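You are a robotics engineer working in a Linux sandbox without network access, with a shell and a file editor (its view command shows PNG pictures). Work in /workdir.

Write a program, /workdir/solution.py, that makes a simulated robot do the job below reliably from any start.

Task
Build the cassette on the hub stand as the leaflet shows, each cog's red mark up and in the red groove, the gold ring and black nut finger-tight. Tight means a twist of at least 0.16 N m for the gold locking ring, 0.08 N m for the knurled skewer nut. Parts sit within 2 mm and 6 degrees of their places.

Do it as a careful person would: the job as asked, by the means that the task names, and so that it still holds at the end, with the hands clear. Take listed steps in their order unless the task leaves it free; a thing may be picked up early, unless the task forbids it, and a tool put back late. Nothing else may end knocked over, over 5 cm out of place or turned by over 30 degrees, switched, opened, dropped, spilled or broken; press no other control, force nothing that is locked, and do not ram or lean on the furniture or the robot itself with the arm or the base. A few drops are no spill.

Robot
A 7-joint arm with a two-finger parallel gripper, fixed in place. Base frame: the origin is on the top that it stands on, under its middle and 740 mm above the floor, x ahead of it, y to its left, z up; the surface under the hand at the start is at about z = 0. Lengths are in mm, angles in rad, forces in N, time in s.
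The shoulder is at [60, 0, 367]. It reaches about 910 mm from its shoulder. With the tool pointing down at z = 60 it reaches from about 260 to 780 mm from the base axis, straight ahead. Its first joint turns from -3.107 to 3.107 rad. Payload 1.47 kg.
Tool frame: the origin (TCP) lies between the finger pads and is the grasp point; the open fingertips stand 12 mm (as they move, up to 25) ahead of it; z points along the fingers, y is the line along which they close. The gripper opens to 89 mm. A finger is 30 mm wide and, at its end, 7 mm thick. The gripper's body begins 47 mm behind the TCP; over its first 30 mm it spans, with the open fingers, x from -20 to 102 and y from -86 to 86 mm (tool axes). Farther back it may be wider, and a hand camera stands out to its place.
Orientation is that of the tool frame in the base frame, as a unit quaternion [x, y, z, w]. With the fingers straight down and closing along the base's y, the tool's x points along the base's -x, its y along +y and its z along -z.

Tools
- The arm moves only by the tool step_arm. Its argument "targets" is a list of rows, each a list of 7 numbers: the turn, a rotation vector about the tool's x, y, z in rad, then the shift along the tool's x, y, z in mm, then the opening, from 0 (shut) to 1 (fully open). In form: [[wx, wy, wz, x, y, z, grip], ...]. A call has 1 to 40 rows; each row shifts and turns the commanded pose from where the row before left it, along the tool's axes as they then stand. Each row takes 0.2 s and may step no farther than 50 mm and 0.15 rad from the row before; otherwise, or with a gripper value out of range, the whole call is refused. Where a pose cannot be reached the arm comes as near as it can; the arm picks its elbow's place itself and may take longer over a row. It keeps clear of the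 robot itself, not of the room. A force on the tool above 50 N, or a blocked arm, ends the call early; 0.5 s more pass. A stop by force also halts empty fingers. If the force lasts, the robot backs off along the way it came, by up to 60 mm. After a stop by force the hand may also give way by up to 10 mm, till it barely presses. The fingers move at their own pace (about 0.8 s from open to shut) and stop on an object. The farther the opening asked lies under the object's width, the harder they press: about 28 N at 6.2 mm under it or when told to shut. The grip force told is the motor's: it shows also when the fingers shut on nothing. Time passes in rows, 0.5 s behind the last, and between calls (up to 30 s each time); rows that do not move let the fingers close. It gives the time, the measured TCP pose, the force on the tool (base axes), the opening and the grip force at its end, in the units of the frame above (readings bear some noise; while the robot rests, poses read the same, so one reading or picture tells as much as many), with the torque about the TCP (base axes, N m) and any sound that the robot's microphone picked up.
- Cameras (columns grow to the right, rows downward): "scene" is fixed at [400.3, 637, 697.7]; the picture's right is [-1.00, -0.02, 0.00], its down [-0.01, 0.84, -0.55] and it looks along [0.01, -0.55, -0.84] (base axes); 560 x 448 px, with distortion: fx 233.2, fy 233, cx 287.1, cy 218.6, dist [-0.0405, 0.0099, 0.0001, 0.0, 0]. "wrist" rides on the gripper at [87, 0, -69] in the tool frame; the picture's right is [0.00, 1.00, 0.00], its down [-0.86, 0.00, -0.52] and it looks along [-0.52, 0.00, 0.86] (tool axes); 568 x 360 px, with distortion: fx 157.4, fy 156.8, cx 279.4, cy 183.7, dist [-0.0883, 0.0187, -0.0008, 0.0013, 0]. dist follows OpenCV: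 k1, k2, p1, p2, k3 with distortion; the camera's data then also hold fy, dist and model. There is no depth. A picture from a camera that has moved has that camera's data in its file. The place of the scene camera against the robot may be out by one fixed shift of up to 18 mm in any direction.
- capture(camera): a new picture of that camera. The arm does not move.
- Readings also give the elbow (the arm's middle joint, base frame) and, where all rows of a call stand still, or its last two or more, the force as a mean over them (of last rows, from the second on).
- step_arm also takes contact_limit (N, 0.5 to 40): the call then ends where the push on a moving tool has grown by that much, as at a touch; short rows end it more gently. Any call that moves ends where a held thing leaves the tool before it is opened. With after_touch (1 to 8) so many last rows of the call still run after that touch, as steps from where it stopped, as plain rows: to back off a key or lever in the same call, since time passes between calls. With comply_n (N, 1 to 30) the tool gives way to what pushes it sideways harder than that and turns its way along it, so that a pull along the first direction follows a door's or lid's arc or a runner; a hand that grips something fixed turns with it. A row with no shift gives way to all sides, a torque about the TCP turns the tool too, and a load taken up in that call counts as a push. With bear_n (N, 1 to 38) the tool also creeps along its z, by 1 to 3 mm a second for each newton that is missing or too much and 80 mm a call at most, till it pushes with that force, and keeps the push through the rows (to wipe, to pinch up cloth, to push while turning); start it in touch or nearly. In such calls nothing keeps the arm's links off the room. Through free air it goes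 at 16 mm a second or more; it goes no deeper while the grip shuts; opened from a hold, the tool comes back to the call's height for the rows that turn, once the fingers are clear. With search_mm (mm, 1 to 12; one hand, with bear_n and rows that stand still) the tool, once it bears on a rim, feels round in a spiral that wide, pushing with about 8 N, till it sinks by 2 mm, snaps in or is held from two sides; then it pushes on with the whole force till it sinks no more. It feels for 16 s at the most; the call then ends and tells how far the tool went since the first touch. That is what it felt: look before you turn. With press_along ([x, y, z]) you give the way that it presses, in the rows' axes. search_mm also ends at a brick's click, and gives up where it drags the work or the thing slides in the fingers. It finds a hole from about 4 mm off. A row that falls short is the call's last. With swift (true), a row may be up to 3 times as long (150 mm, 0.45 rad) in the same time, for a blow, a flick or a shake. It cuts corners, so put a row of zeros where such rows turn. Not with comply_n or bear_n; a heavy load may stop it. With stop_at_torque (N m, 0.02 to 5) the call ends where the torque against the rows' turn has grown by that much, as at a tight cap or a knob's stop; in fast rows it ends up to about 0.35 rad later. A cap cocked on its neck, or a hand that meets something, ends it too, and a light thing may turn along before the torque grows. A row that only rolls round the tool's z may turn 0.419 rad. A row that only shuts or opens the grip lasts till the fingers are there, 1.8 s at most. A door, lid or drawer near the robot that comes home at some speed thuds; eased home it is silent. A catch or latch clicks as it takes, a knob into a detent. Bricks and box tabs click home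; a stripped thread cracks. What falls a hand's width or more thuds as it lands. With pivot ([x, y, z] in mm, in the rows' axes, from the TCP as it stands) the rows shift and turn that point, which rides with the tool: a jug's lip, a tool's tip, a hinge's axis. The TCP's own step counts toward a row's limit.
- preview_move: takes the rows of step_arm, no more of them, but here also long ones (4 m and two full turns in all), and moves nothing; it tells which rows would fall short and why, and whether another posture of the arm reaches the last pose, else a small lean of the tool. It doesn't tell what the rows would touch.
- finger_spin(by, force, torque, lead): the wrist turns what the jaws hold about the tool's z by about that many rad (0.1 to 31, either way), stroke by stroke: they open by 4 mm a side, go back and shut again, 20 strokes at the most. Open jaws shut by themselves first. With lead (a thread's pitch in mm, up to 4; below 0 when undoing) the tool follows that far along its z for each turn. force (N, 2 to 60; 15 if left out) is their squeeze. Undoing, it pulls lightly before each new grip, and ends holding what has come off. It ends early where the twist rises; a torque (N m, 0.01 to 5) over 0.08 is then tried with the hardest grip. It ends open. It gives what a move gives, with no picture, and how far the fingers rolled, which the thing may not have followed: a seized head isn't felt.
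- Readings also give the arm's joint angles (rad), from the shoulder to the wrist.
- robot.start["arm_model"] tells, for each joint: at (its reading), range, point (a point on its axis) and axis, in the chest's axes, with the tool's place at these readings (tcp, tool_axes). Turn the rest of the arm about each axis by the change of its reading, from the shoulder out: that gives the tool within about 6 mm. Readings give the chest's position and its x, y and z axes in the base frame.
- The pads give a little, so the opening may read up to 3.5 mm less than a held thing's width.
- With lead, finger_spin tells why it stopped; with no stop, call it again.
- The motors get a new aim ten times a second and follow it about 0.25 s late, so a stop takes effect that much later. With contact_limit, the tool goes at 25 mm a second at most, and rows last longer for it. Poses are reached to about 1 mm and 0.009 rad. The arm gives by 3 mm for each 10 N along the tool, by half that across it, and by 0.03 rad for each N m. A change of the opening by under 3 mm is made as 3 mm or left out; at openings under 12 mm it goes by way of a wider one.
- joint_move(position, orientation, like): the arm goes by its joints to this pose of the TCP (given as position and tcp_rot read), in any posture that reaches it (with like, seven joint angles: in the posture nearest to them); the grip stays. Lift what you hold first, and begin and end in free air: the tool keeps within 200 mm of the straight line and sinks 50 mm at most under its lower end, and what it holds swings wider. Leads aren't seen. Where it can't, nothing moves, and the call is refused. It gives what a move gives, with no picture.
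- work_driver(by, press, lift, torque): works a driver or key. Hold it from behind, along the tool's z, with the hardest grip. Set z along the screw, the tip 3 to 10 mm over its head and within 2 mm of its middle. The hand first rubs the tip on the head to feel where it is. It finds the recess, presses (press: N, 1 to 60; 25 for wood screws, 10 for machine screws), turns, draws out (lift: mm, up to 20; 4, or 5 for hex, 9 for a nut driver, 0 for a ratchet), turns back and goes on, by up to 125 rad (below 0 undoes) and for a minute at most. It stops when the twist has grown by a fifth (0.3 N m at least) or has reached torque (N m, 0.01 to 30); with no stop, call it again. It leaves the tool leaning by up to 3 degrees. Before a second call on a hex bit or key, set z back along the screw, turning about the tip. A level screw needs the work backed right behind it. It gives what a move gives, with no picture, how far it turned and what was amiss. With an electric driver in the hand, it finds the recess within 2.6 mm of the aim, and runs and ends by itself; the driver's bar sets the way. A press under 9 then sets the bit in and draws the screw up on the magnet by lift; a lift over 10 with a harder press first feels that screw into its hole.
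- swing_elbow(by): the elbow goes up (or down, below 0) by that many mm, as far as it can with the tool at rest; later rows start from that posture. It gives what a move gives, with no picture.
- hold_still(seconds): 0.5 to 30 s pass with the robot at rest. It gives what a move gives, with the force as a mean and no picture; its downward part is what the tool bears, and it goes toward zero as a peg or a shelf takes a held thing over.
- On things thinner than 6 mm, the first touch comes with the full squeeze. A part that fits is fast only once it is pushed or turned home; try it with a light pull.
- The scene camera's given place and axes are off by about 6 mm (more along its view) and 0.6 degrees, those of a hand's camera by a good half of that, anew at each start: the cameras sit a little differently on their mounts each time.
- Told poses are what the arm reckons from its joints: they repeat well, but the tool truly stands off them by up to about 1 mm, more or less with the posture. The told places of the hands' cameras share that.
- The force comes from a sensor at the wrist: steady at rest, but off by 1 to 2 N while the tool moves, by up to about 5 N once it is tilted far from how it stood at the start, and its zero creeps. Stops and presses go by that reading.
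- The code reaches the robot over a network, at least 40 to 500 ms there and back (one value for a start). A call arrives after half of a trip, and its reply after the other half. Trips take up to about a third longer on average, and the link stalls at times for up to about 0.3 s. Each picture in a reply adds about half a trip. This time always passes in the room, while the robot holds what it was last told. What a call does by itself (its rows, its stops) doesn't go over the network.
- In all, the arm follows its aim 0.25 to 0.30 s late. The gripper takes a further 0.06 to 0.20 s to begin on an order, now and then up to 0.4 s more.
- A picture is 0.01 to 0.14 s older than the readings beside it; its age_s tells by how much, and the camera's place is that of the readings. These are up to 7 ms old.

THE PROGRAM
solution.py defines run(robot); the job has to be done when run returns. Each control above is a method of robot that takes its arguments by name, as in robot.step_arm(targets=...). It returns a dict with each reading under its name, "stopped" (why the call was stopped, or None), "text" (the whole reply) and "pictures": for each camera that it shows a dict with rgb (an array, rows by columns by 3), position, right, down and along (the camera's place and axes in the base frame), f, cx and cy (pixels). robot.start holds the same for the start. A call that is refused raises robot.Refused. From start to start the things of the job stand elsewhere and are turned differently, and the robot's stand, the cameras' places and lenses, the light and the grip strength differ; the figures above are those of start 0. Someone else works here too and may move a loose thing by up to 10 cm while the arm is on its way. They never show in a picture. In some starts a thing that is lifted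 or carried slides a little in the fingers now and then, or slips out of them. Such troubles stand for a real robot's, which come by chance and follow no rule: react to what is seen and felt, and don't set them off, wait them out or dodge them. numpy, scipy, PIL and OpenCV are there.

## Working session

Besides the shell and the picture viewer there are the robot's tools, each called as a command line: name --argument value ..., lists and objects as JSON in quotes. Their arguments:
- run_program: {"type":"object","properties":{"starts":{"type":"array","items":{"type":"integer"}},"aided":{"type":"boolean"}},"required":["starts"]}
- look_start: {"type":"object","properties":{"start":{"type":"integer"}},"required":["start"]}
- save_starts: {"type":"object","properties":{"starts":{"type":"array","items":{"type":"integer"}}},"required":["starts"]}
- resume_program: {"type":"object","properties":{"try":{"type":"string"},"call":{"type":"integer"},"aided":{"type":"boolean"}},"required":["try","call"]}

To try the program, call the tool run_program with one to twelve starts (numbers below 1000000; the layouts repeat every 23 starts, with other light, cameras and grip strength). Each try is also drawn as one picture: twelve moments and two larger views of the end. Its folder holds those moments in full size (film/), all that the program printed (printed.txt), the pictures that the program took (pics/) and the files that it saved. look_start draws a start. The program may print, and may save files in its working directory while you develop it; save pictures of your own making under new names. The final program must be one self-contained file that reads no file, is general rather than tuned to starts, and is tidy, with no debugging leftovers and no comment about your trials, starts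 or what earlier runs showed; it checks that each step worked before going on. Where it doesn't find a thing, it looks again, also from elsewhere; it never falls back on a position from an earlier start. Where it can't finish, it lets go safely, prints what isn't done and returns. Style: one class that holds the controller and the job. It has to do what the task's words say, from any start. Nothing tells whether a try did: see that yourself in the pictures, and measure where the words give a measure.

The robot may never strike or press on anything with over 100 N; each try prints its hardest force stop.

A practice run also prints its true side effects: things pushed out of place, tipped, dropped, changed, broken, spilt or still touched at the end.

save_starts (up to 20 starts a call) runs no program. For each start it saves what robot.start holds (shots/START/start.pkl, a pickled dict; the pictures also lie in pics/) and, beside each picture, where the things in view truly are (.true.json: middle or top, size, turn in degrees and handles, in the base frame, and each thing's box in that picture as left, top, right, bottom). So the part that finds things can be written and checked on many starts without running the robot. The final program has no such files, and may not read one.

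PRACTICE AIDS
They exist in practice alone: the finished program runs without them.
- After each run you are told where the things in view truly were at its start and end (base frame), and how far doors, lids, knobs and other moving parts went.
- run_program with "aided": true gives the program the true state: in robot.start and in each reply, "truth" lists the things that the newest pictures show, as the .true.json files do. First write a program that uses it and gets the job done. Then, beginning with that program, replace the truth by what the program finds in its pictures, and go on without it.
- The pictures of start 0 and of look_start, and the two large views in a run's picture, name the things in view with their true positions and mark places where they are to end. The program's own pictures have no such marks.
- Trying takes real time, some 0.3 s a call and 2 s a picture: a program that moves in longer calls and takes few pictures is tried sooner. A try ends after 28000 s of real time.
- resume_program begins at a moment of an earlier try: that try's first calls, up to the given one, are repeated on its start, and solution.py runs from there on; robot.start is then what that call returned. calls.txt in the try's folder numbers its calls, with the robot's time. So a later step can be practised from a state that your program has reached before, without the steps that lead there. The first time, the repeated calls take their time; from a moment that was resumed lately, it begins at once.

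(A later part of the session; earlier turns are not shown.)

resume_program --try "065_start190" --call 248 --aided true

```text
start 190: the program ran to its end; ended at 789 s after 142 calls; force stops 0; side effects: none; picture: runs/071_start190/film.png
truly, at the start (base frame, mm): cog spacer middle [299.0, -97.0, 24.0], turned -5.0 degrees; thirty two tooth cog middle [758.0, 118.0, 78.0], turned 175.0 degrees; cog spacer middle [377.0, -103.0, 24.0], turned -5.0 degrees; twenty eight tooth cog middle [349.0, 152.0, 70.0], turned 175.0 degrees; cog spacer middle [455.0, -110.0, 24.0], turned -5.0 degrees; twenty four tooth cog middle [754.0, 71.0, 62.0], turned 175.0 degrees; cog spacer middle [532.0, -116.0, 24.0], turned -5.0 degrees; twenty one tooth cog middle [345.0, 105.0, 56.0], turned 175.0 degrees; cog spacer middle [610.0, -123.0, 24.0], turned -5.0 degrees; eighteen tooth cog middle [341.0, 58.0, 50.0], turned 175.0 degrees; cog spacer middle [688.0, -129.0, 24.0], turned -5.0 degrees; sixteen tooth cog middle [750.0, 24.0, 46.0], turned 175.0 degrees; cog spacer middle [766.0, -136.0, 24.0], turned -5.0 degrees; fourteen tooth cog middle [738.0, -53.0, 21.0], turned -30.0 degrees; twelve tooth cog middle [340.0, -20.0, 22.0], turned 35.0 degrees; gold locking ring middle [444.0, -39.0, 25.0], turned -5.0 degrees
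truly, at the end (base frame, mm): thirty two tooth cog middle [548.0, 75.0, 130.0], turned -5.0 degrees; twenty eight tooth cog middle [548.0, 75.0, 134.0], turned -5.0 degrees; twenty four tooth cog middle [548.0, 75.0, 139.0], turned -5.0 degrees; twenty one tooth cog middle [548.0, 75.0, 144.0], turned -5.0 degrees; eighteen tooth cog middle [549.0, 75.0, 149.0], turned -5.0 degrees; sixteen tooth cog middle [548.0, 75.0, 153.0], turned -5.0 degrees; fourteen tooth cog middle [549.0, 75.0, 158.0], turned -5.0 degrees; twelve tooth cog middle [549.0, 75.0, 161.0], turned -5.0 degrees; gold locking ring middle [444.0, -38.0, 25.0], turned -5.0 degrees; knurled skewer nut middle [621.0, -178.0, 10.0], turned -88.0 degrees; hub stand middle [548.0, 75.0, 101.0], turned -5.0 degrees; cassette board middle [543.0, 5.0, 14.0], turned -5.0 degrees; cassette leaflet middle [680.0, 309.0, 133.0], turned -10.0 degrees; rusty bearing middle [355.0, 227.0, 24.0], turned 175.0 degrees; scrap tray middle [252.0, 250.0, 13.0], turned -5.0 degrees
```

```bash
cd /workdir; grep -E "press/feel|RES|ERR|PRINT|== hang|^LOC" runs/071_start190/log.txt | cut -c1-110; cp dev/main.py solution.py; awk 'length>120' solution.py | wc -l; python3 -m pyflakes solution.py 2>&1 | head
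```

```text
273 565s press/feel P(0.3 192.3 178.2)  F(0.0 -0.3 1.7)  g 46.0 STOP
275 574s press/feel P(0.5 191.5 178.1)  F(-0.1 0.2 0.9)  g 46.0 STOP
RES ok
RES ok spacer 7
== hang (-1.0 5.9 -9.9)
320 658s press/feel P(-0.1 191.9 188.7)  F(-0.1 0.1 1.2)  g 46.0 STOP
321 660s press/feel P(-0.2 192.1 188.7)  F(-0.2 -0.3 1.2)  g 46.0 STOP
322 662s press/feel P(0.6 191.6 189.8)  F(-0.8 -0.2 4.2)  g 36.1 STOP
LOC (-5.1 6.1 162.1) tilt 13 (-0.15 0.16 0.98) yaw -10.1 grasp -49 (0.15 -0.16 -0.98)
357 720s press/feel P(-0.4 191.5 182.6)  F(0.1 0.2 1.6)  g 46.0 STOP
359 728s press/feel P(-0.2 191.9 182.7)  F(0.2 0.1 1.6)  g 46.0 STOP
RES ok the 14-tooth cog
386 780s press/feel P(0.0 192.0 188.0)  F(0.2 0.1 1.7)  g 40.5 STOP
388 787s press/feel P(-0.1 192.1 187.8)  F(0.0 0.0 1.9)  g 40.5 STOP
RES ok the 12-tooth cog
0
python3.13: No module named pyflakes
```

run_program --starts '[199,200,201,202,203,204,205,206,207,208,209,210]'

```text
start 199: the program ran to its end; ended at 1139 s after 480 calls; force stops 0; side effects: none; picture: runs/072_start199/film.png
truly, at the start (base frame, mm): cog spacer middle [333.0, -81.0, 24.0], turned -2.0 degrees; thirty two tooth cog middle [779.0, 158.0, 78.0], turned 178.0 degrees; cog spacer middle [411.0, -83.0, 24.0], turned -2.0 degrees; twenty eight tooth cog middle [369.0, 170.0, 70.0], turned 178.0 degrees; cog spacer middle [489.0, -86.0, 24.0], turned -2.0 degrees; twenty four tooth cog middle [777.0, 112.0, 62.0], turned 178.0 degrees; cog spacer middle [567.0, -88.0, 24.0], turned -2.0 degrees; twenty one tooth cog middle [367.0, 123.0, 56.0], turned 178.0 degrees; cog spacer middle [645.0, -90.0, 24.0], turned -2.0 degrees; eighteen tooth cog middle [366.0, 76.0, 50.0], turned 178.0 degrees; cog spacer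 middle [723.0, -92.0, 24.0], turned -2.0 degrees; sixteen tooth cog middle [776.0, 65.0, 46.0], turned 178.0 degrees; cog spacer middle [801.0, -94.0, 24.0], turned -2.0 degrees; fourteen tooth cog middle [769.0, -13.0, 21.0], turned -27.0 degrees; twelve tooth cog middle [369.0, -2.0, 22.0], turned 38.0 degrees; gold locking ring middle [474.0, -15.0, 25.0], turned -2.0 degrees
truly, at the end (base frame, mm): thirty two tooth cog middle [572.0, 104.0, 130.0], turned -2.0 degrees; twenty eight tooth cog middle [572.0, 104.0, 135.0], turned -3.0 degrees; twenty four tooth cog middle [572.0, 104.0, 139.0], turned -3.0 degrees; twenty one tooth cog middle [572.0, 104.0, 144.0], turned -3.0 degrees; eighteen tooth cog middle [572.0, 104.0, 149.0], turned -3.0 degrees; sixteen tooth cog middle [572.0, 104.0, 153.0], turned -3.0 degrees; fourteen tooth cog middle [572.0, 104.0, 158.0], turned -2.0 degrees; twelve tooth cog middle [572.0, 104.0, 161.0], turned -3.0 degrees; gold locking ring middle [572.0, 104.0, 163.0], turned 109.0 degrees; knurled skewer nut middle [572.0, 104.0, 185.0], turned -32.0 degrees; hub stand middle [572.0, 104.0, 101.0], turned -2.0 degrees; cassette board middle [570.0, 34.0, 14.0], turned -2.0 degrees; cassette leaflet middle [658.0, 358.0, 133.0], turned 10.0 degrees; rusty bearing middle [371.0, 245.0, 24.0], turned 178.0 degrees; scrap tray middle [266.0, 263.0, 13.0], turned -2.0 degrees

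start 200: the program ran to its end; ended at 1145 s after 486 calls; force stops 0; side effects: none; picture: runs/072_start200/film.png
truly, at the start (base frame, mm): cog spacer middle [287.0, -101.0, 24.0], turned 6.0 degrees; thirty two tooth cog middle [696.0, 197.0, 78.0], turned -174.0 degrees; cog spacer middle [364.0, -93.0, 24.0], turned 6.0 degrees; twenty eight tooth cog middle [288.0, 152.0, 70.0], turned -174.0 degrees; cog spacer middle [442.0, -84.0, 24.0], turned 6.0 degrees; twenty four tooth cog middle [701.0, 150.0, 62.0], turned -174.0 degrees; cog spacer middle [520.0, -76.0, 24.0], turned 6.0 degrees; twenty one tooth cog middle [293.0, 105.0, 56.0], turned -174.0 degrees; cog spacer middle [597.0, -67.0, 24.0], turned 6.0 degrees; eighteen tooth cog middle [299.0, 59.0, 50.0], turned -174.0 degrees; cog spacer middle [675.0, -59.0, 24.0], turned 6.0 degrees; sixteen tooth cog middle [706.0, 104.0, 46.0], turned -174.0 degrees; cog spacer middle [752.0, -50.0, 24.0], turned 6.0 degrees; fourteen tooth cog middle [710.0, 26.0, 21.0], turned -19.0 degrees; twelve tooth cog middle [312.0, -18.0, 22.0], turned 46.0 degrees; gold locking ring middle [417.0, -17.0, 25.0], turned 6.0 degrees
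truly, at the end (base frame, mm): thirty two tooth cog middle [499.0, 115.0, 130.0], turned 6.0 degrees; twenty eight tooth cog middle [499.0, 115.0, 135.0], turned 6.0 degrees; twenty four tooth cog middle [499.0, 115.0, 139.0], turned 5.0 degrees; twenty one tooth cog middle [499.0, 115.0, 144.0], turned 5.0 degrees; eighteen tooth cog middle [499.0, 115.0, 149.0], turned 5.0 degrees; sixteen tooth cog middle [499.0, 115.0, 153.0], turned 5.0 degrees; fourteen tooth cog middle [499.0, 115.0, 158.0], turned 5.0 degrees; twelve tooth cog middle [499.0, 115.0, 161.0], turned 5.0 degrees; gold locking ring middle [499.0, 115.0, 163.0], turned 120.0 degrees; knurled skewer nut middle [499.0, 115.0, 185.0], turned 103.0 degrees; hub stand middle [499.0, 115.0, 101.0], turned 6.0 degrees; cassette board middle [506.0, 46.0, 14.0], turned 6.0 degrees; rusty bearing middle [280.0, 227.0, 24.0], turned -174.0 degrees; cassette leaflet middle [607.0, 404.0, 133.0], turned 3.0 degrees; scrap tray middle [174.0, 230.0, 13.0], turned 6.0 degrees

start 201: the program ran to its end; ended at 1077 s after 479 calls; force stops 0; side effects: none; picture: runs/072_start201/film.png
truly, at the start (base frame, mm): cog spacer middle [353.0, -11.0, 24.0], turned 39.0 degrees; thirty two tooth cog middle [534.0, 462.0, 78.0], turned -141.0 degrees; cog spacer middle [413.0, 38.0, 24.0], turned 39.0 degrees; twenty eight tooth cog middle [216.0, 202.0, 70.0], turned -141.0 degrees; cog spacer middle [474.0, 88.0, 24.0], turned 39.0 degrees; twenty four tooth cog middle [563.0, 425.0, 62.0], turned -141.0 degrees; cog spacer middle [534.0, 137.0, 24.0], turned 39.0 degrees; twenty one tooth cog middle [246.0, 166.0, 56.0], turned -141.0 degrees; cog spacer middle [594.0, 186.0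, 24.0], turned 39.0 degrees; eighteen tooth cog middle [275.0, 129.0, 50.0], turned -141.0 degrees; cog spacer middle [655.0, 236.0, 24.0], turned 39.0 degrees; sixteen tooth cog middle [593.0, 389.0, 46.0], turned -141.0 degrees; cog spacer middle [715.0, 285.0, 24.0], turned 39.0 degrees; fourteen tooth cog middle [638.0, 325.0, 21.0], turned 14.0 degrees; twelve tooth cog middle [328.0, 72.0, 22.0], turned 79.0 degrees; gold locking ring middle [416.0, 131.0, 25.0], turned 39.0 degrees
truly, at the end (base frame, mm): thirty two tooth cog middle [413.0, 286.0, 130.0], turned 38.0 degrees; twenty eight tooth cog middle [413.0, 286.0, 135.0], turned 38.0 degrees; twenty four tooth cog middle [413.0, 286.0, 139.0], turned 38.0 degrees; twenty one tooth cog middle [413.0, 286.0, 144.0], turned 38.0 degrees; eighteen tooth cog middle [413.0, 286.0, 149.0], turned 38.0 degrees; sixteen tooth cog middle [413.0, 286.0, 153.0], turned 38.0 degrees; fourteen tooth cog middle [413.0, 286.0, 158.0], turned 40.0 degrees; twelve tooth cog middle [413.0, 286.0, 161.0], turned 39.0 degrees; gold locking ring middle [413.0, 286.0, 163.0], turned 150.0 degrees; knurled skewer nut middle [413.0, 286.0, 185.0], turned 3.0 degrees; hub stand middle [413.0, 286.0, 101.0], turned 39.0 degrees; cassette board middle [457.0, 232.0, 14.0], turned 39.0 degrees; rusty bearing middle [168.0, 261.0, 24.0], turned -141.0 degrees; cassette leaflet middle [286.0, 562.0, 133.0], turned 30.0 degrees; scrap tray middle [78.0, 206.0, 13.0], turned 39.0 degrees

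start 202: the program ran to its end; ended at 1180 s after 585 calls; force stops 0; side effects: none; picture: runs/072_start202/film.png
truly, at the start (base frame, mm): cog spacer middle [347.0, -181.0, 24.0], turned 3.0 degrees; thirty two tooth cog middle [772.0, 94.0, 78.0], turned -177.0 degrees; cog spacer middle [425.0, -177.0, 24.0], turned 3.0 degrees; twenty eight tooth cog middle [363.0, 72.0, 70.0], turned -177.0 degrees; cog spacer middle [503.0, -173.0, 24.0], turned 3.0 degrees; twenty four tooth cog middle [775.0, 47.0, 62.0], turned -177.0 degrees; cog spacer middle [581.0, -169.0, 24.0], turned 3.0 degrees; twenty one tooth cog middle [365.0, 25.0, 56.0], turned -177.0 degrees; cog spacer middle [659.0, -165.0, 24.0], turned 3.0 degrees; eighteen tooth cog middle [368.0, -22.0, 50.0], turned -177.0 degrees; cog spacer middle [736.0, -160.0, 24.0], turned 3.0 degrees; sixteen tooth cog middle [777.0, 0.0, 46.0], turned -177.0 degrees; cog spacer middle [814.0, -156.0, 24.0], turned 3.0 degrees; fourteen tooth cog middle [776.0, -78.0, 21.0], turned -22.0 degrees; twelve tooth cog middle [377.0, -99.0, 22.0], turned 43.0 degrees; gold locking ring middle [482.0, -104.0, 25.0], turned 3.0 degrees
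truly, at the end (base frame, mm): thirty two tooth cog middle [571.0, 23.0, 130.0], turned 2.0 degrees; twenty eight tooth cog middle [571.0, 23.0, 135.0], turned 2.0 degrees; twenty four tooth cog middle [571.0, 23.0, 139.0], turned 2.0 degrees; twenty one tooth cog middle [571.0, 23.0, 144.0], turned 2.0 degrees; eighteen tooth cog middle [571.0, 23.0, 149.0], turned 2.0 degrees; sixteen tooth cog middle [571.0, 23.0, 153.0], turned 3.0 degrees; fourteen tooth cog middle [571.0, 23.0, 158.0], turned 2.0 degrees; twelve tooth cog middle [571.0, 23.0, 161.0], turned 2.0 degrees; gold locking ring middle [571.0, 23.0, 163.0], turned 113.0 degrees; knurled skewer nut middle [571.0, 23.0, 185.0], turned -6.0 degrees; hub stand middle [571.0, 23.0, 101.0], turned 3.0 degrees; cassette board middle [574.0, -47.0, 14.0], turned 3.0 degrees; cassette leaflet middle [638.0, 286.0, 133.0], turned 6.0 degrees; rusty bearing middle [359.0, 147.0, 24.0], turned -177.0 degrees; scrap tray middle [253.0, 157.0, 13.0], turned 3.0 degrees
Trouble with spacer 1: it does not go on
Trouble with the skewer nut: it is not in sight

start 203: the program ran to its end; ended at 1127 s after 505 calls; force stops 0; side effects: none; picture: runs/072_start203/film.png
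truly, at the start (base frame, mm): cog spacer middle [302.0, -227.0, 24.0], turned 1.0 degrees; thirty two tooth cog middle [735.0, 34.0, 78.0], turned -179.0 degrees; cog spacer middle [380.0, -225.0, 24.0], turned 1.0 degrees; twenty eight tooth cog middle [325.0, 25.0, 70.0], turned -179.0 degrees; cog spacer middle [458.0, -224.0, 24.0], turned 1.0 degrees; twenty four tooth cog middle [736.0, -13.0, 62.0], turned -179.0 degrees; cog spacer middle [536.0, -222.0, 24.0], turned 1.0 degrees; twenty one tooth cog middle [326.0, -22.0, 56.0], turned -179.0 degrees; cog spacer middle [614.0, -220.0, 24.0], turned 1.0 degrees; eighteen tooth cog middle [327.0, -69.0, 50.0], turned -179.0 degrees; cog spacer middle [691.0, -219.0, 24.0], turned 1.0 degrees; sixteen tooth cog middle [737.0, -60.0, 46.0], turned -179.0 degrees; cog spacer middle [769.0, -217.0, 24.0], turned 1.0 degrees; fourteen tooth cog middle [734.0, -138.0, 21.0], turned -24.0 degrees; twelve tooth cog middle [334.0, -146.0, 22.0], turned 41.0 degrees; gold locking ring middle [439.0, -154.0, 25.0], turned 1.0 degrees
truly, at the end (base frame, mm): thirty two tooth cog middle [531.0, -27.0, 130.0], turned 0.0 degrees; twenty eight tooth cog middle [531.0, -28.0, 135.0], turned 0.0 degrees; twenty four tooth cog middle [531.0, -28.0, 139.0], turned 0.0 degrees; twenty one tooth cog middle [531.0, -28.0, 144.0], turned 0.0 degrees; eighteen tooth cog middle [531.0, -28.0, 149.0], turned 0.0 degrees; sixteen tooth cog middle [531.0, -28.0, 153.0], turned 0.0 degrees; fourteen tooth cog middle [531.0, -28.0, 158.0], turned 0.0 degrees; twelve tooth cog middle [531.0, -28.0, 161.0], turned 0.0 degrees; gold locking ring middle [531.0, -28.0, 163.0], turned 117.0 degrees; knurled skewer nut middle [531.0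, -28.0, 185.0], turned -149.0 degrees; hub stand middle [531.0, -28.0, 101.0], turned 1.0 degrees; cassette board middle [532.0, -98.0, 14.0], turned 1.0 degrees; cassette leaflet middle [674.0, 215.0, 133.0], turned 10.0 degrees; rusty bearing middle [324.0, 101.0, 24.0], turned -179.0 degrees; scrap tray middle [218.0, 113.0, 13.0], turned 1.0 degrees
Trouble with the 32-tooth cog: stopped in row 6: the held thing left the tool; the commanded pose is now the measured one

start 204: the program ran to its end; ended at 1019 s after 477 calls; force stops 0; side effects: none; picture: runs/072_start204/film.png
truly, at the start (base frame, mm): cog spacer middle [304.0, -180.0, 24.0], turned -2.0 degrees; thirty two tooth cog middle [751.0, 57.0, 78.0], turned 178.0 degrees; cog spacer middle [381.0, -182.0, 24.0], turned -2.0 degrees; twenty eight tooth cog middle [341.0, 71.0, 70.0], turned 178.0 degrees; cog spacer middle [459.0, -185.0, 24.0], turned -2.0 degrees; twenty four tooth cog middle [749.0, 10.0, 62.0], turned 178.0 degrees; cog spacer middle [537.0, -188.0, 24.0], turned -2.0 degrees; twenty one tooth cog middle [339.0, 24.0, 56.0], turned 178.0 degrees; cog spacer middle [615.0, -190.0, 24.0], turned -2.0 degrees; eighteen tooth cog middle [338.0, -23.0, 50.0], turned 178.0 degrees; cog spacer middle [693.0, -193.0, 24.0], turned -2.0 degrees; sixteen tooth cog middle [748.0, -37.0, 46.0], turned 178.0 degrees; cog spacer middle [771.0, -195.0, 24.0], turned -2.0 degrees; fourteen tooth cog middle [740.0, -114.0, 21.0], turned -27.0 degrees; twelve tooth cog middle [340.0, -101.0, 22.0], turned 38.0 degrees; gold locking ring middle [445.0, -115.0, 25.0], turned -2.0 degrees
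truly, at the end (base frame, mm): thirty two tooth cog middle [544.0, 4.0, 130.0], turned -3.0 degrees; twenty eight tooth cog middle [544.0, 4.0, 135.0], turned -3.0 degrees; twenty four tooth cog middle [544.0, 4.0, 139.0], turned -3.0 degrees; twenty one tooth cog middle [544.0, 4.0, 144.0], turned -3.0 degrees; eighteen tooth cog middle [544.0, 4.0, 149.0], turned -3.0 degrees; sixteen tooth cog middle [544.0, 4.0, 153.0], turned -3.0 degrees; fourteen tooth cog middle [544.0, 4.0, 158.0], turned -3.0 degrees; twelve tooth cog middle [544.0, 4.0, 161.0], turned -3.0 degrees; gold locking ring middle [544.0, 4.0, 163.0], turned 106.0 degrees; knurled skewer nut middle [544.0, 4.0, 185.0], turned 137.0 degrees; hub stand middle [544.0, 4.0, 101.0], turned -2.0 degrees; cassette board middle [542.0, -66.0, 14.0], turned -2.0 degrees; cassette leaflet middle [610.0, 268.0, 133.0], turned -9.0 degrees; rusty bearing middle [343.0, 146.0, 24.0], turned 178.0 degrees; scrap tray middle [239.0, 164.0, 13.0], turned -2.0 degrees

start 205: the program ran to its end; ended at 1094 s after 539 calls; force stops 0; side effects: none; picture: runs/072_start205/film.png
truly, at the start (base frame, mm): cog spacer middle [334.0, 78.0, 24.0], turned 39.0 degrees; thirty two tooth cog middle [518.0, 550.0, 78.0], turned -141.0 degrees; cog spacer middle [395.0, 127.0, 24.0], turned 39.0 degrees; twenty eight tooth cog middle [199.0, 292.0, 70.0], turned -141.0 degrees; cog spacer middle [456.0, 176.0, 24.0], turned 39.0 degrees; twenty four tooth cog middle [547.0, 513.0, 62.0], turned -141.0 degrees; cog spacer middle [516.0, 225.0, 24.0], turned 39.0 degrees; twenty one tooth cog middle [228.0, 255.0, 56.0], turned -141.0 degrees; cog spacer middle [577.0, 274.0, 24.0],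 turned 39.0 degrees; eighteen tooth cog middle [258.0, 219.0, 50.0], turned -141.0 degrees; cog spacer middle [638.0, 323.0, 24.0], turned 39.0 degrees; sixteen tooth cog middle [577.0, 477.0, 46.0], turned -141.0 degrees; cog spacer middle [698.0, 372.0, 24.0], turned 39.0 degrees; fourteen tooth cog middle [622.0, 413.0, 21.0], turned 14.0 degrees; twelve tooth cog middle [311.0, 162.0, 22.0], turned 79.0 degrees; gold locking ring middle [399.0, 220.0, 25.0], turned 39.0 degrees
truly, at the end (base frame, mm): thirty two tooth cog middle [396.0, 374.0, 130.0], turned 39.0 degrees; twenty eight tooth cog middle [396.0, 374.0, 135.0], turned 38.0 degrees; twenty four tooth cog middle [396.0, 374.0, 139.0], turned 38.0 degrees; twenty one tooth cog middle [396.0, 374.0, 144.0], turned 38.0 degrees; eighteen tooth cog middle [396.0, 374.0, 149.0], turned 38.0 degrees; sixteen tooth cog middle [396.0, 374.0, 153.0], turned 38.0 degrees; fourteen tooth cog middle [396.0, 374.0, 158.0], turned 40.0 degrees; twelve tooth cog middle [396.0, 374.0, 161.0], turned 39.0 degrees; gold locking ring middle [396.0, 374.0, 163.0], turned 162.0 degrees; knurled skewer nut middle [396.0, 374.0, 185.0], turned -34.0 degrees; hub stand middle [396.0, 374.0, 101.0], turned 39.0 degrees; cassette board middle [440.0, 320.0, 14.0], turned 39.0 degrees; cassette leaflet middle [282.0, 628.0, 133.0], turned 49.0 degrees; rusty bearing middle [152.0, 350.0, 24.0], turned -141.0 degrees; scrap tray middle [60.0, 296.0, 13.0], turned 39.0 degrees
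Trouble with the skewer nut: it is not in sight

start 206: the program ran to its end; ended at 968 s after 486 calls; force stops 0; side effects: none; picture: runs/072_start206/film.png
truly, at the start (base frame, mm): cog spacer middle [308.0, -166.0, 24.0], turned -4.0 degrees; thirty two tooth cog middle [764.0, 52.0, 78.0], turned 176.0 degrees; cog spacer middle [386.0, -172.0, 24.0], turned -4.0 degrees; twenty eight tooth cog middle [355.0, 83.0, 70.0], turned 176.0 degrees; cog spacer middle [463.0, -178.0, 24.0], turned -4.0 degrees; twenty four tooth cog middle [761.0, 5.0, 62.0], turned 176.0 degrees; cog spacer middle [541.0, -184.0, 24.0], turned -4.0 degrees; twenty one tooth cog middle [352.0, 36.0, 56.0], turned 176.0 degrees; cog spacer middle [619.0, -189.0, 24.0], turned -4.0 degrees; eighteen tooth cog middle [348.0, -11.0, 50.0], turned 176.0 degrees; cog spacer middle [697.0, -195.0, 24.0], turned -4.0 degrees; sixteen tooth cog middle [757.0, -42.0, 46.0], turned 176.0 degrees; cog spacer middle [774.0, -201.0, 24.0], turned -4.0 degrees; fourteen tooth cog middle [747.0, -119.0, 21.0], turned -29.0 degrees; twelve tooth cog middle [348.0, -89.0, 22.0], turned 36.0 degrees; gold locking ring middle [452.0, -107.0, 25.0], turned -4.0 degrees
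truly, at the end (base frame, mm): thirty two tooth cog middle [555.0, 10.0, 130.0], turned -5.0 degrees; twenty eight tooth cog middle [556.0, 10.0, 135.0], turned -5.0 degrees; twenty four tooth cog middle [555.0, 10.0, 139.0], turned -6.0 degrees; twenty one tooth cog middle [555.0, 10.0, 144.0], turned -6.0 degrees; eighteen tooth cog middle [555.0, 10.0, 149.0], turned -6.0 degrees; sixteen tooth cog middle [555.0, 10.0, 153.0], turned -6.0 degrees; fourteen tooth cog middle [555.0, 10.0, 158.0], turned -6.0 degrees; twelve tooth cog middle [555.0, 10.0, 161.0], turned -6.0 degrees; gold locking ring middle [555.0, 10.0, 163.0], turned 97.0 degrees; knurled skewer nut middle [555.0, 10.0, 185.0], turned 44.0 degrees; hub stand middle [555.0, 10.0, 101.0], turned -5.0 degrees; cassette board middle [550.0, -60.0, 14.0], turned -5.0 degrees; cassette leaflet middle [671.0, 269.0, 133.0], turned -21.0 degrees; rusty bearing middle [361.0, 158.0, 24.0], turned 176.0 degrees; scrap tray middle [257.0, 180.0, 13.0], turned -4.0 degrees

start 207: the program ran to its end; ended at 1010 s after 500 calls; force stops 0; side effects: none; picture: runs/072_start207/film.png
truly, at the start (base frame, mm): cog spacer middle [322.0, 107.0, 24.0], turned 41.0 degrees; thirty two tooth cog middle [486.0, 586.0, 78.0], turned -139.0 degrees; cog spacer middle [381.0, 159.0, 24.0], turned 41.0 degrees; twenty eight tooth cog middle [178.0, 316.0, 70.0], turned -139.0 degrees; cog spacer middle [440.0, 210.0, 24.0], turned 41.0 degrees; twenty four tooth cog middle [517.0, 551.0, 62.0], turned -139.0 degrees; cog spacer middle [498.0, 262.0, 24.0], turned 41.0 degrees; twenty one tooth cog middle [209.0, 280.0, 56.0], turned -139.0 degrees; cog spacer middle [557.0, 313.0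, 24.0], turned 41.0 degrees; eighteen tooth cog middle [240.0, 245.0, 50.0], turned -139.0 degrees; cog spacer middle [615.0, 365.0, 24.0], turned 41.0 degrees; sixteen tooth cog middle [548.0, 515.0, 46.0], turned -139.0 degrees; cog spacer middle [674.0, 416.0, 24.0], turned 41.0 degrees; fourteen tooth cog middle [596.0, 454.0, 21.0], turned 16.0 degrees; twelve tooth cog middle [295.0, 190.0, 22.0], turned 81.0 degrees; gold locking ring middle [381.0, 251.0, 25.0], turned 41.0 degrees
truly, at the end (base frame, mm): thirty two tooth cog middle [371.0, 406.0, 130.0], turned 40.0 degrees; twenty eight tooth cog middle [371.0, 406.0, 135.0], turned 40.0 degrees; twenty four tooth cog middle [371.0, 406.0, 139.0], turned 40.0 degrees; twenty one tooth cog middle [371.0, 406.0, 144.0], turned 40.0 degrees; eighteen tooth cog middle [371.0, 406.0, 149.0], turned 40.0 degrees; sixteen tooth cog middle [371.0, 406.0, 153.0], turned 40.0 degrees; fourteen tooth cog middle [371.0, 406.0, 158.0], turned 40.0 degrees; twelve tooth cog middle [371.0, 406.0, 161.0], turned 40.0 degrees; gold locking ring middle [371.0, 406.0, 163.0], turned 152.0 degrees; knurled skewer nut middle [371.0, 406.0, 185.0], turned -78.0 degrees; hub stand middle [371.0, 406.0, 101.0], turned 41.0 degrees; cassette board middle [416.0, 353.0, 14.0], turned 41.0 degrees; rusty bearing middle [128.0, 372.0, 24.0], turned -139.0 degrees; cassette leaflet middle [197.0, 645.0, 133.0], turned 40.0 degrees; scrap tray middle [40.0, 314.0, 13.0], turned 41.0 degrees

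start 208: the program ran to its end; ended at 1046 s after 498 calls; force stops 0; side effects: none; picture: runs/072_start208/film.png
truly, at the start (base frame, mm): cog spacer middle [314.0, -224.0, 24.0], turned -1.0 degrees; thirty two tooth cog middle [759.0, 18.0, 78.0], turned 179.0 degrees; cog spacer middle [392.0, -226.0, 24.0], turned -1.0 degrees; twenty eight tooth cog middle [349.0, 27.0, 70.0], turned 179.0 degrees; cog spacer middle [470.0, -228.0, 24.0], turned -1.0 degrees; twenty four tooth cog middle [758.0, -29.0, 62.0], turned 179.0 degrees; cog spacer middle [548.0, -230.0, 24.0], turned -1.0 degrees; twenty one tooth cog middle [348.0, -20.0, 56.0], turned 179.0 degrees; cog spacer middle [626.0, -231.0, 24.0], turned -1.0 degrees; eighteen tooth cog middle [347.0, -67.0, 50.0], turned 179.0 degrees; cog spacer middle [704.0, -233.0, 24.0], turned -1.0 degrees; sixteen tooth cog middle [757.0, -76.0, 46.0], turned 179.0 degrees; cog spacer middle [782.0, -235.0, 24.0], turned -1.0 degrees; fourteen tooth cog middle [750.0, -154.0, 21.0], turned -26.0 degrees; twelve tooth cog middle [350.0, -145.0, 22.0], turned 39.0 degrees; gold locking ring middle [455.0, -157.0, 25.0], turned -1.0 degrees
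truly, at the end (base frame, mm): thirty two tooth cog middle [553.0, -38.0, 130.0], turned -2.0 degrees; twenty eight tooth cog middle [553.0, -38.0, 135.0], turned -2.0 degrees; twenty four tooth cog middle [553.0, -38.0, 139.0], turned -2.0 degrees; twenty one tooth cog middle [553.0, -38.0, 144.0], turned -2.0 degrees; eighteen tooth cog middle [553.0, -38.0, 149.0], turned -2.0 degrees; sixteen tooth cog middle [553.0, -38.0, 153.0], turned -2.0 degrees; fourteen tooth cog middle [553.0, -38.0, 158.0], turned -1.0 degrees; twelve tooth cog middle [553.0, -38.0, 161.0], turned -1.0 degrees; gold locking ring middle [553.0, -38.0, 163.0], turned 119.0 degrees; knurled skewer nut middle [553.0, -38.0, 185.0], turned 144.0 degrees; hub stand middle [553.0, -38.0, 101.0], turned -1.0 degrees; cassette board middle [551.0, -108.0, 14.0], turned -1.0 degrees; cassette leaflet middle [613.0, 234.0, 133.0], turned -11.0 degrees; rusty bearing middle [351.0, 102.0, 24.0], turned 179.0 degrees; scrap tray middle [246.0, 119.0, 13.0], turned -1.0 degrees

start 209: the program ran to its end; ended at 989 s after 510 calls; force stops 0; side effects: none; picture: runs/072_start209/film.png
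truly, at the start (base frame, mm): cog spacer middle [296.0, -106.0, 24.0], turned -4.0 degrees; thirty two tooth cog middle [752.0, 115.0, 78.0], turned 176.0 degrees; cog spacer middle [374.0, -111.0, 24.0], turned -4.0 degrees; twenty eight tooth cog middle [343.0, 144.0, 70.0], turned 176.0 degrees; cog spacer middle [452.0, -116.0, 24.0], turned -4.0 degrees; twenty four tooth cog middle [748.0, 68.0, 62.0], turned 176.0 degrees; cog spacer middle [529.0, -122.0, 24.0], turned -4.0 degrees; twenty one tooth cog middle [339.0, 97.0, 56.0], turned 176.0 degrees; cog spacer middle [607.0, -127.0, 24.0], turned -4.0 degrees; eighteen tooth cog middle [336.0, 50.0, 50.0], turned 176.0 degrees; cog spacer middle [685.0, -133.0, 24.0], turned -4.0 degrees; sixteen tooth cog middle [745.0, 21.0, 46.0], turned 176.0 degrees; cog spacer middle [763.0, -138.0, 24.0], turned -4.0 degrees; fourteen tooth cog middle [735.0, -56.0, 21.0], turned -29.0 degrees; twelve tooth cog middle [336.0, -28.0, 22.0], turned 36.0 degrees; gold locking ring middle [440.0, -45.0, 25.0], turned -4.0 degrees
truly, at the end (base frame, mm): thirty two tooth cog middle [543.0, 70.0, 130.0], turned -5.0 degrees; twenty eight tooth cog middle [543.0, 70.0, 135.0], turned -5.0 degrees; twenty four tooth cog middle [543.0, 70.0, 139.0], turned -5.0 degrees; twenty one tooth cog middle [543.0, 70.0, 144.0], turned -5.0 degrees; eighteen tooth cog middle [543.0, 70.0, 149.0], turned -5.0 degrees; sixteen tooth cog middle [543.0, 70.0, 153.0], turned -5.0 degrees; fourteen tooth cog middle [543.0, 70.0, 158.0], turned -5.0 degrees; twelve tooth cog middle [543.0, 70.0, 161.0], turned -5.0 degrees; gold locking ring middle [543.0, 70.0, 163.0], turned 101.0 degrees; knurled skewer nut middle [543.0,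 70.0, 185.0], turned 177.0 degrees; hub stand middle [543.0, 70.0, 101.0], turned -4.0 degrees; cassette board middle [538.0, 1.0, 14.0], turned -4.0 degrees; cassette leaflet middle [663.0, 306.0, 133.0], turned 4.0 degrees; rusty bearing middle [348.0, 219.0, 24.0], turned 176.0 degrees; scrap tray middle [244.0, 241.0, 13.0], turned -4.0 degrees

start 210: the program ran to its end; ended at 1008 s after 488 calls; force stops 0; side effects: none; picture: runs/072_start210/film.png
truly, at the start (base frame, mm): cog spacer middle [341.0, -125.0, 24.0], turned 3.0 degrees; thirty two tooth cog middle [767.0, 150.0, 78.0], turned -177.0 degrees; cog spacer middle [419.0, -121.0, 24.0], turned 3.0 degrees; twenty eight tooth cog middle [357.0, 128.0, 70.0], turned -177.0 degrees; cog spacer middle [497.0, -117.0, 24.0], turned 3.0 degrees; twenty four tooth cog middle [769.0, 103.0, 62.0], turned -177.0 degrees; cog spacer middle [575.0, -113.0, 24.0], turned 3.0 degrees; twenty one tooth cog middle [360.0, 81.0, 56.0], turned -177.0 degrees; cog spacer middle [653.0, -108.0, 24.0], turned 3.0 degrees; eighteen tooth cog middle [362.0, 34.0, 50.0], turned -177.0 degrees; cog spacer middle [731.0, -104.0, 24.0], turned 3.0 degrees; sixteen tooth cog middle [772.0, 56.0, 46.0], turned -177.0 degrees; cog spacer middle [809.0, -100.0, 24.0], turned 3.0 degrees; fourteen tooth cog middle [771.0, -22.0, 21.0], turned -22.0 degrees; twelve tooth cog middle [371.0, -43.0, 22.0], turned 43.0 degrees; gold locking ring middle [476.0, -47.0, 25.0], turned 3.0 degrees
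truly, at the end (base frame, mm): thirty two tooth cog middle [565.0, 79.0, 130.0], turned 2.0 degrees; twenty eight tooth cog middle [565.0, 79.0, 135.0], turned 2.0 degrees; twenty four tooth cog middle [565.0, 79.0, 139.0], turned 2.0 degrees; twenty one tooth cog middle [565.0, 79.0, 144.0], turned 2.0 degrees; eighteen tooth cog middle [565.0, 79.0, 149.0], turned 2.0 degrees; sixteen tooth cog middle [565.0, 79.0, 153.0], turned 2.0 degrees; fourteen tooth cog middle [565.0, 79.0, 158.0], turned 2.0 degrees; twelve tooth cog middle [565.0, 79.0, 161.0], turned 2.0 degrees; gold locking ring middle [565.0, 79.0, 163.0], turned 111.0 degrees; knurled skewer nut middle [565.0, 79.0, 185.0], turned 125.0 degrees; hub stand middle [565.0, 79.0, 101.0], turned 3.0 degrees; cassette board middle [569.0, 9.0, 14.0], turned 3.0 degrees; cassette leaflet middle [620.0, 362.0, 133.0], turned 12.0 degrees; rusty bearing middle [353.0, 203.0, 24.0], turned -177.0 degrees; scrap tray middle [248.0, 213.0, 13.0], turned 3.0 degrees
```

```bash
cd /workdir && cmp solution.py dev/main.py && echo same && wc solution.py && python -m py_compile solution.py && grep -nE "truth|open\(|pickle|imwrite|\.save|start [0-9]|runs/" solution.py; grep -n "^class \|^def \|^import\|^from" solution.py; ls runs | tail -14; for d in runs/072_start*; do echo $d; tail -n 3 $d/printed.txt; done
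```

```text
same
 1218  7462 59846 solution.py
7:from contextlib import suppress
8:from itertools import product
9:from types import SimpleNamespace
11:import cv2
12:import numpy as np
13:from scipy.ndimage import gaussian_filter1d, map_coordinates
14:from scipy.optimize import least_squares
15:from scipy.spatial.transform import Rotation
46:def vec(*values):
50:def norm(v):
54:def rot(axis, degrees):
58:def rotvec(matrix):
62:def heading(v):
66:def wrap(degrees):
70:def down(yaw, pitch=0):
75:def at_height(point, z):
79:def upright(turn):
84:def fingertip(gap):
89:def box_distance(boxes, points):
96:def ground(places, radius=0):
102:def lies_flush(part):
106:def make_part(name, kind, middle, width, foot, depth, under=0.0, teeth=0, turn=0.0, lean=0):
121:def kit():
135:def spokes(count, phase=0):
140:def grid(reach, step):
146:def make_view(picture, fit, wrist=True):
158:def project(view, points):
169:def sample(image, view, points):
174:def in_sight(view, points):
186:def channel(view, index):
190:def blur(image, sigma):
194:def detail(image, sigma):
198:def tint(view):
203:def bench_places(step, height):
211:def best_places(places, score, least, apart):
218:def band_mean(image, inner, outer):
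226:class CassetteBuilder:
1217:def run(robot):
070_start198
071_start190
072_start199
072_start200
072_start201
072_start202
072_start203
072_start204
072_start205
072_start206
072_start207
072_start208
072_start209
072_start210
runs/072_start199
runs/072_start200
runs/072_start201
runs/072_start202
Trouble with spacer 1: it does not go on
Trouble with the skewer nut: it is not in sight
runs/072_start203
Trouble with the 32-tooth cog: stopped in row 6: the held thing left the tool; the commanded pose is now the measured one
runs/072_start204
runs/072_start205
Trouble with the skewer nut: it is not in sight
runs/072_start206
runs/072_start207
runs/072_start208
runs/072_start209
runs/072_start210
```

```bash
cd /workdir && ls runs/072_start203; cat runs/072_start203/printed.txt | head -60
```

```text
calls.txt
film
film.png
pics
printed.txt
solution.py
Trouble with the 32-tooth cog: stopped in row 6: the held thing left the tool; the commanded pose is now the measured one
```

View /workdir/runs/072_start203/film.png

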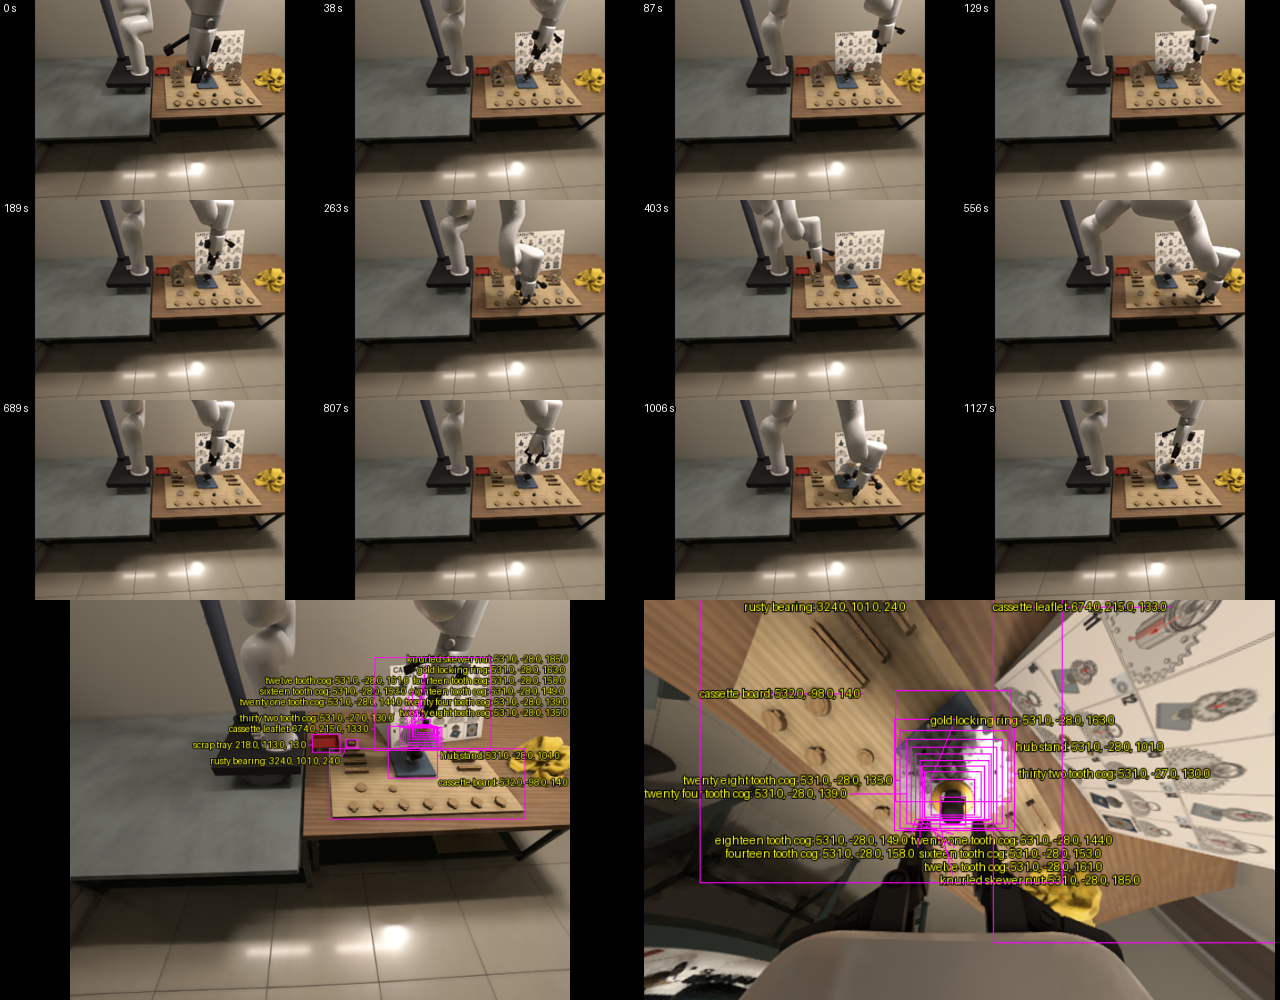

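```bash
cd /workdir && for d in runs/072_start*; do cmp $d/solution.py solution.py && echo "$d same"; done
```

```text
runs/072_start199 same
runs/072_start200 same
runs/072_start201 same
runs/072_start202 same
runs/072_start203 same
runs/072_start204 same
runs/072_start205 same
runs/072_start206 same
runs/072_start207 same
runs/072_start208 same
runs/072_start209 same
runs/072_start210 same
```

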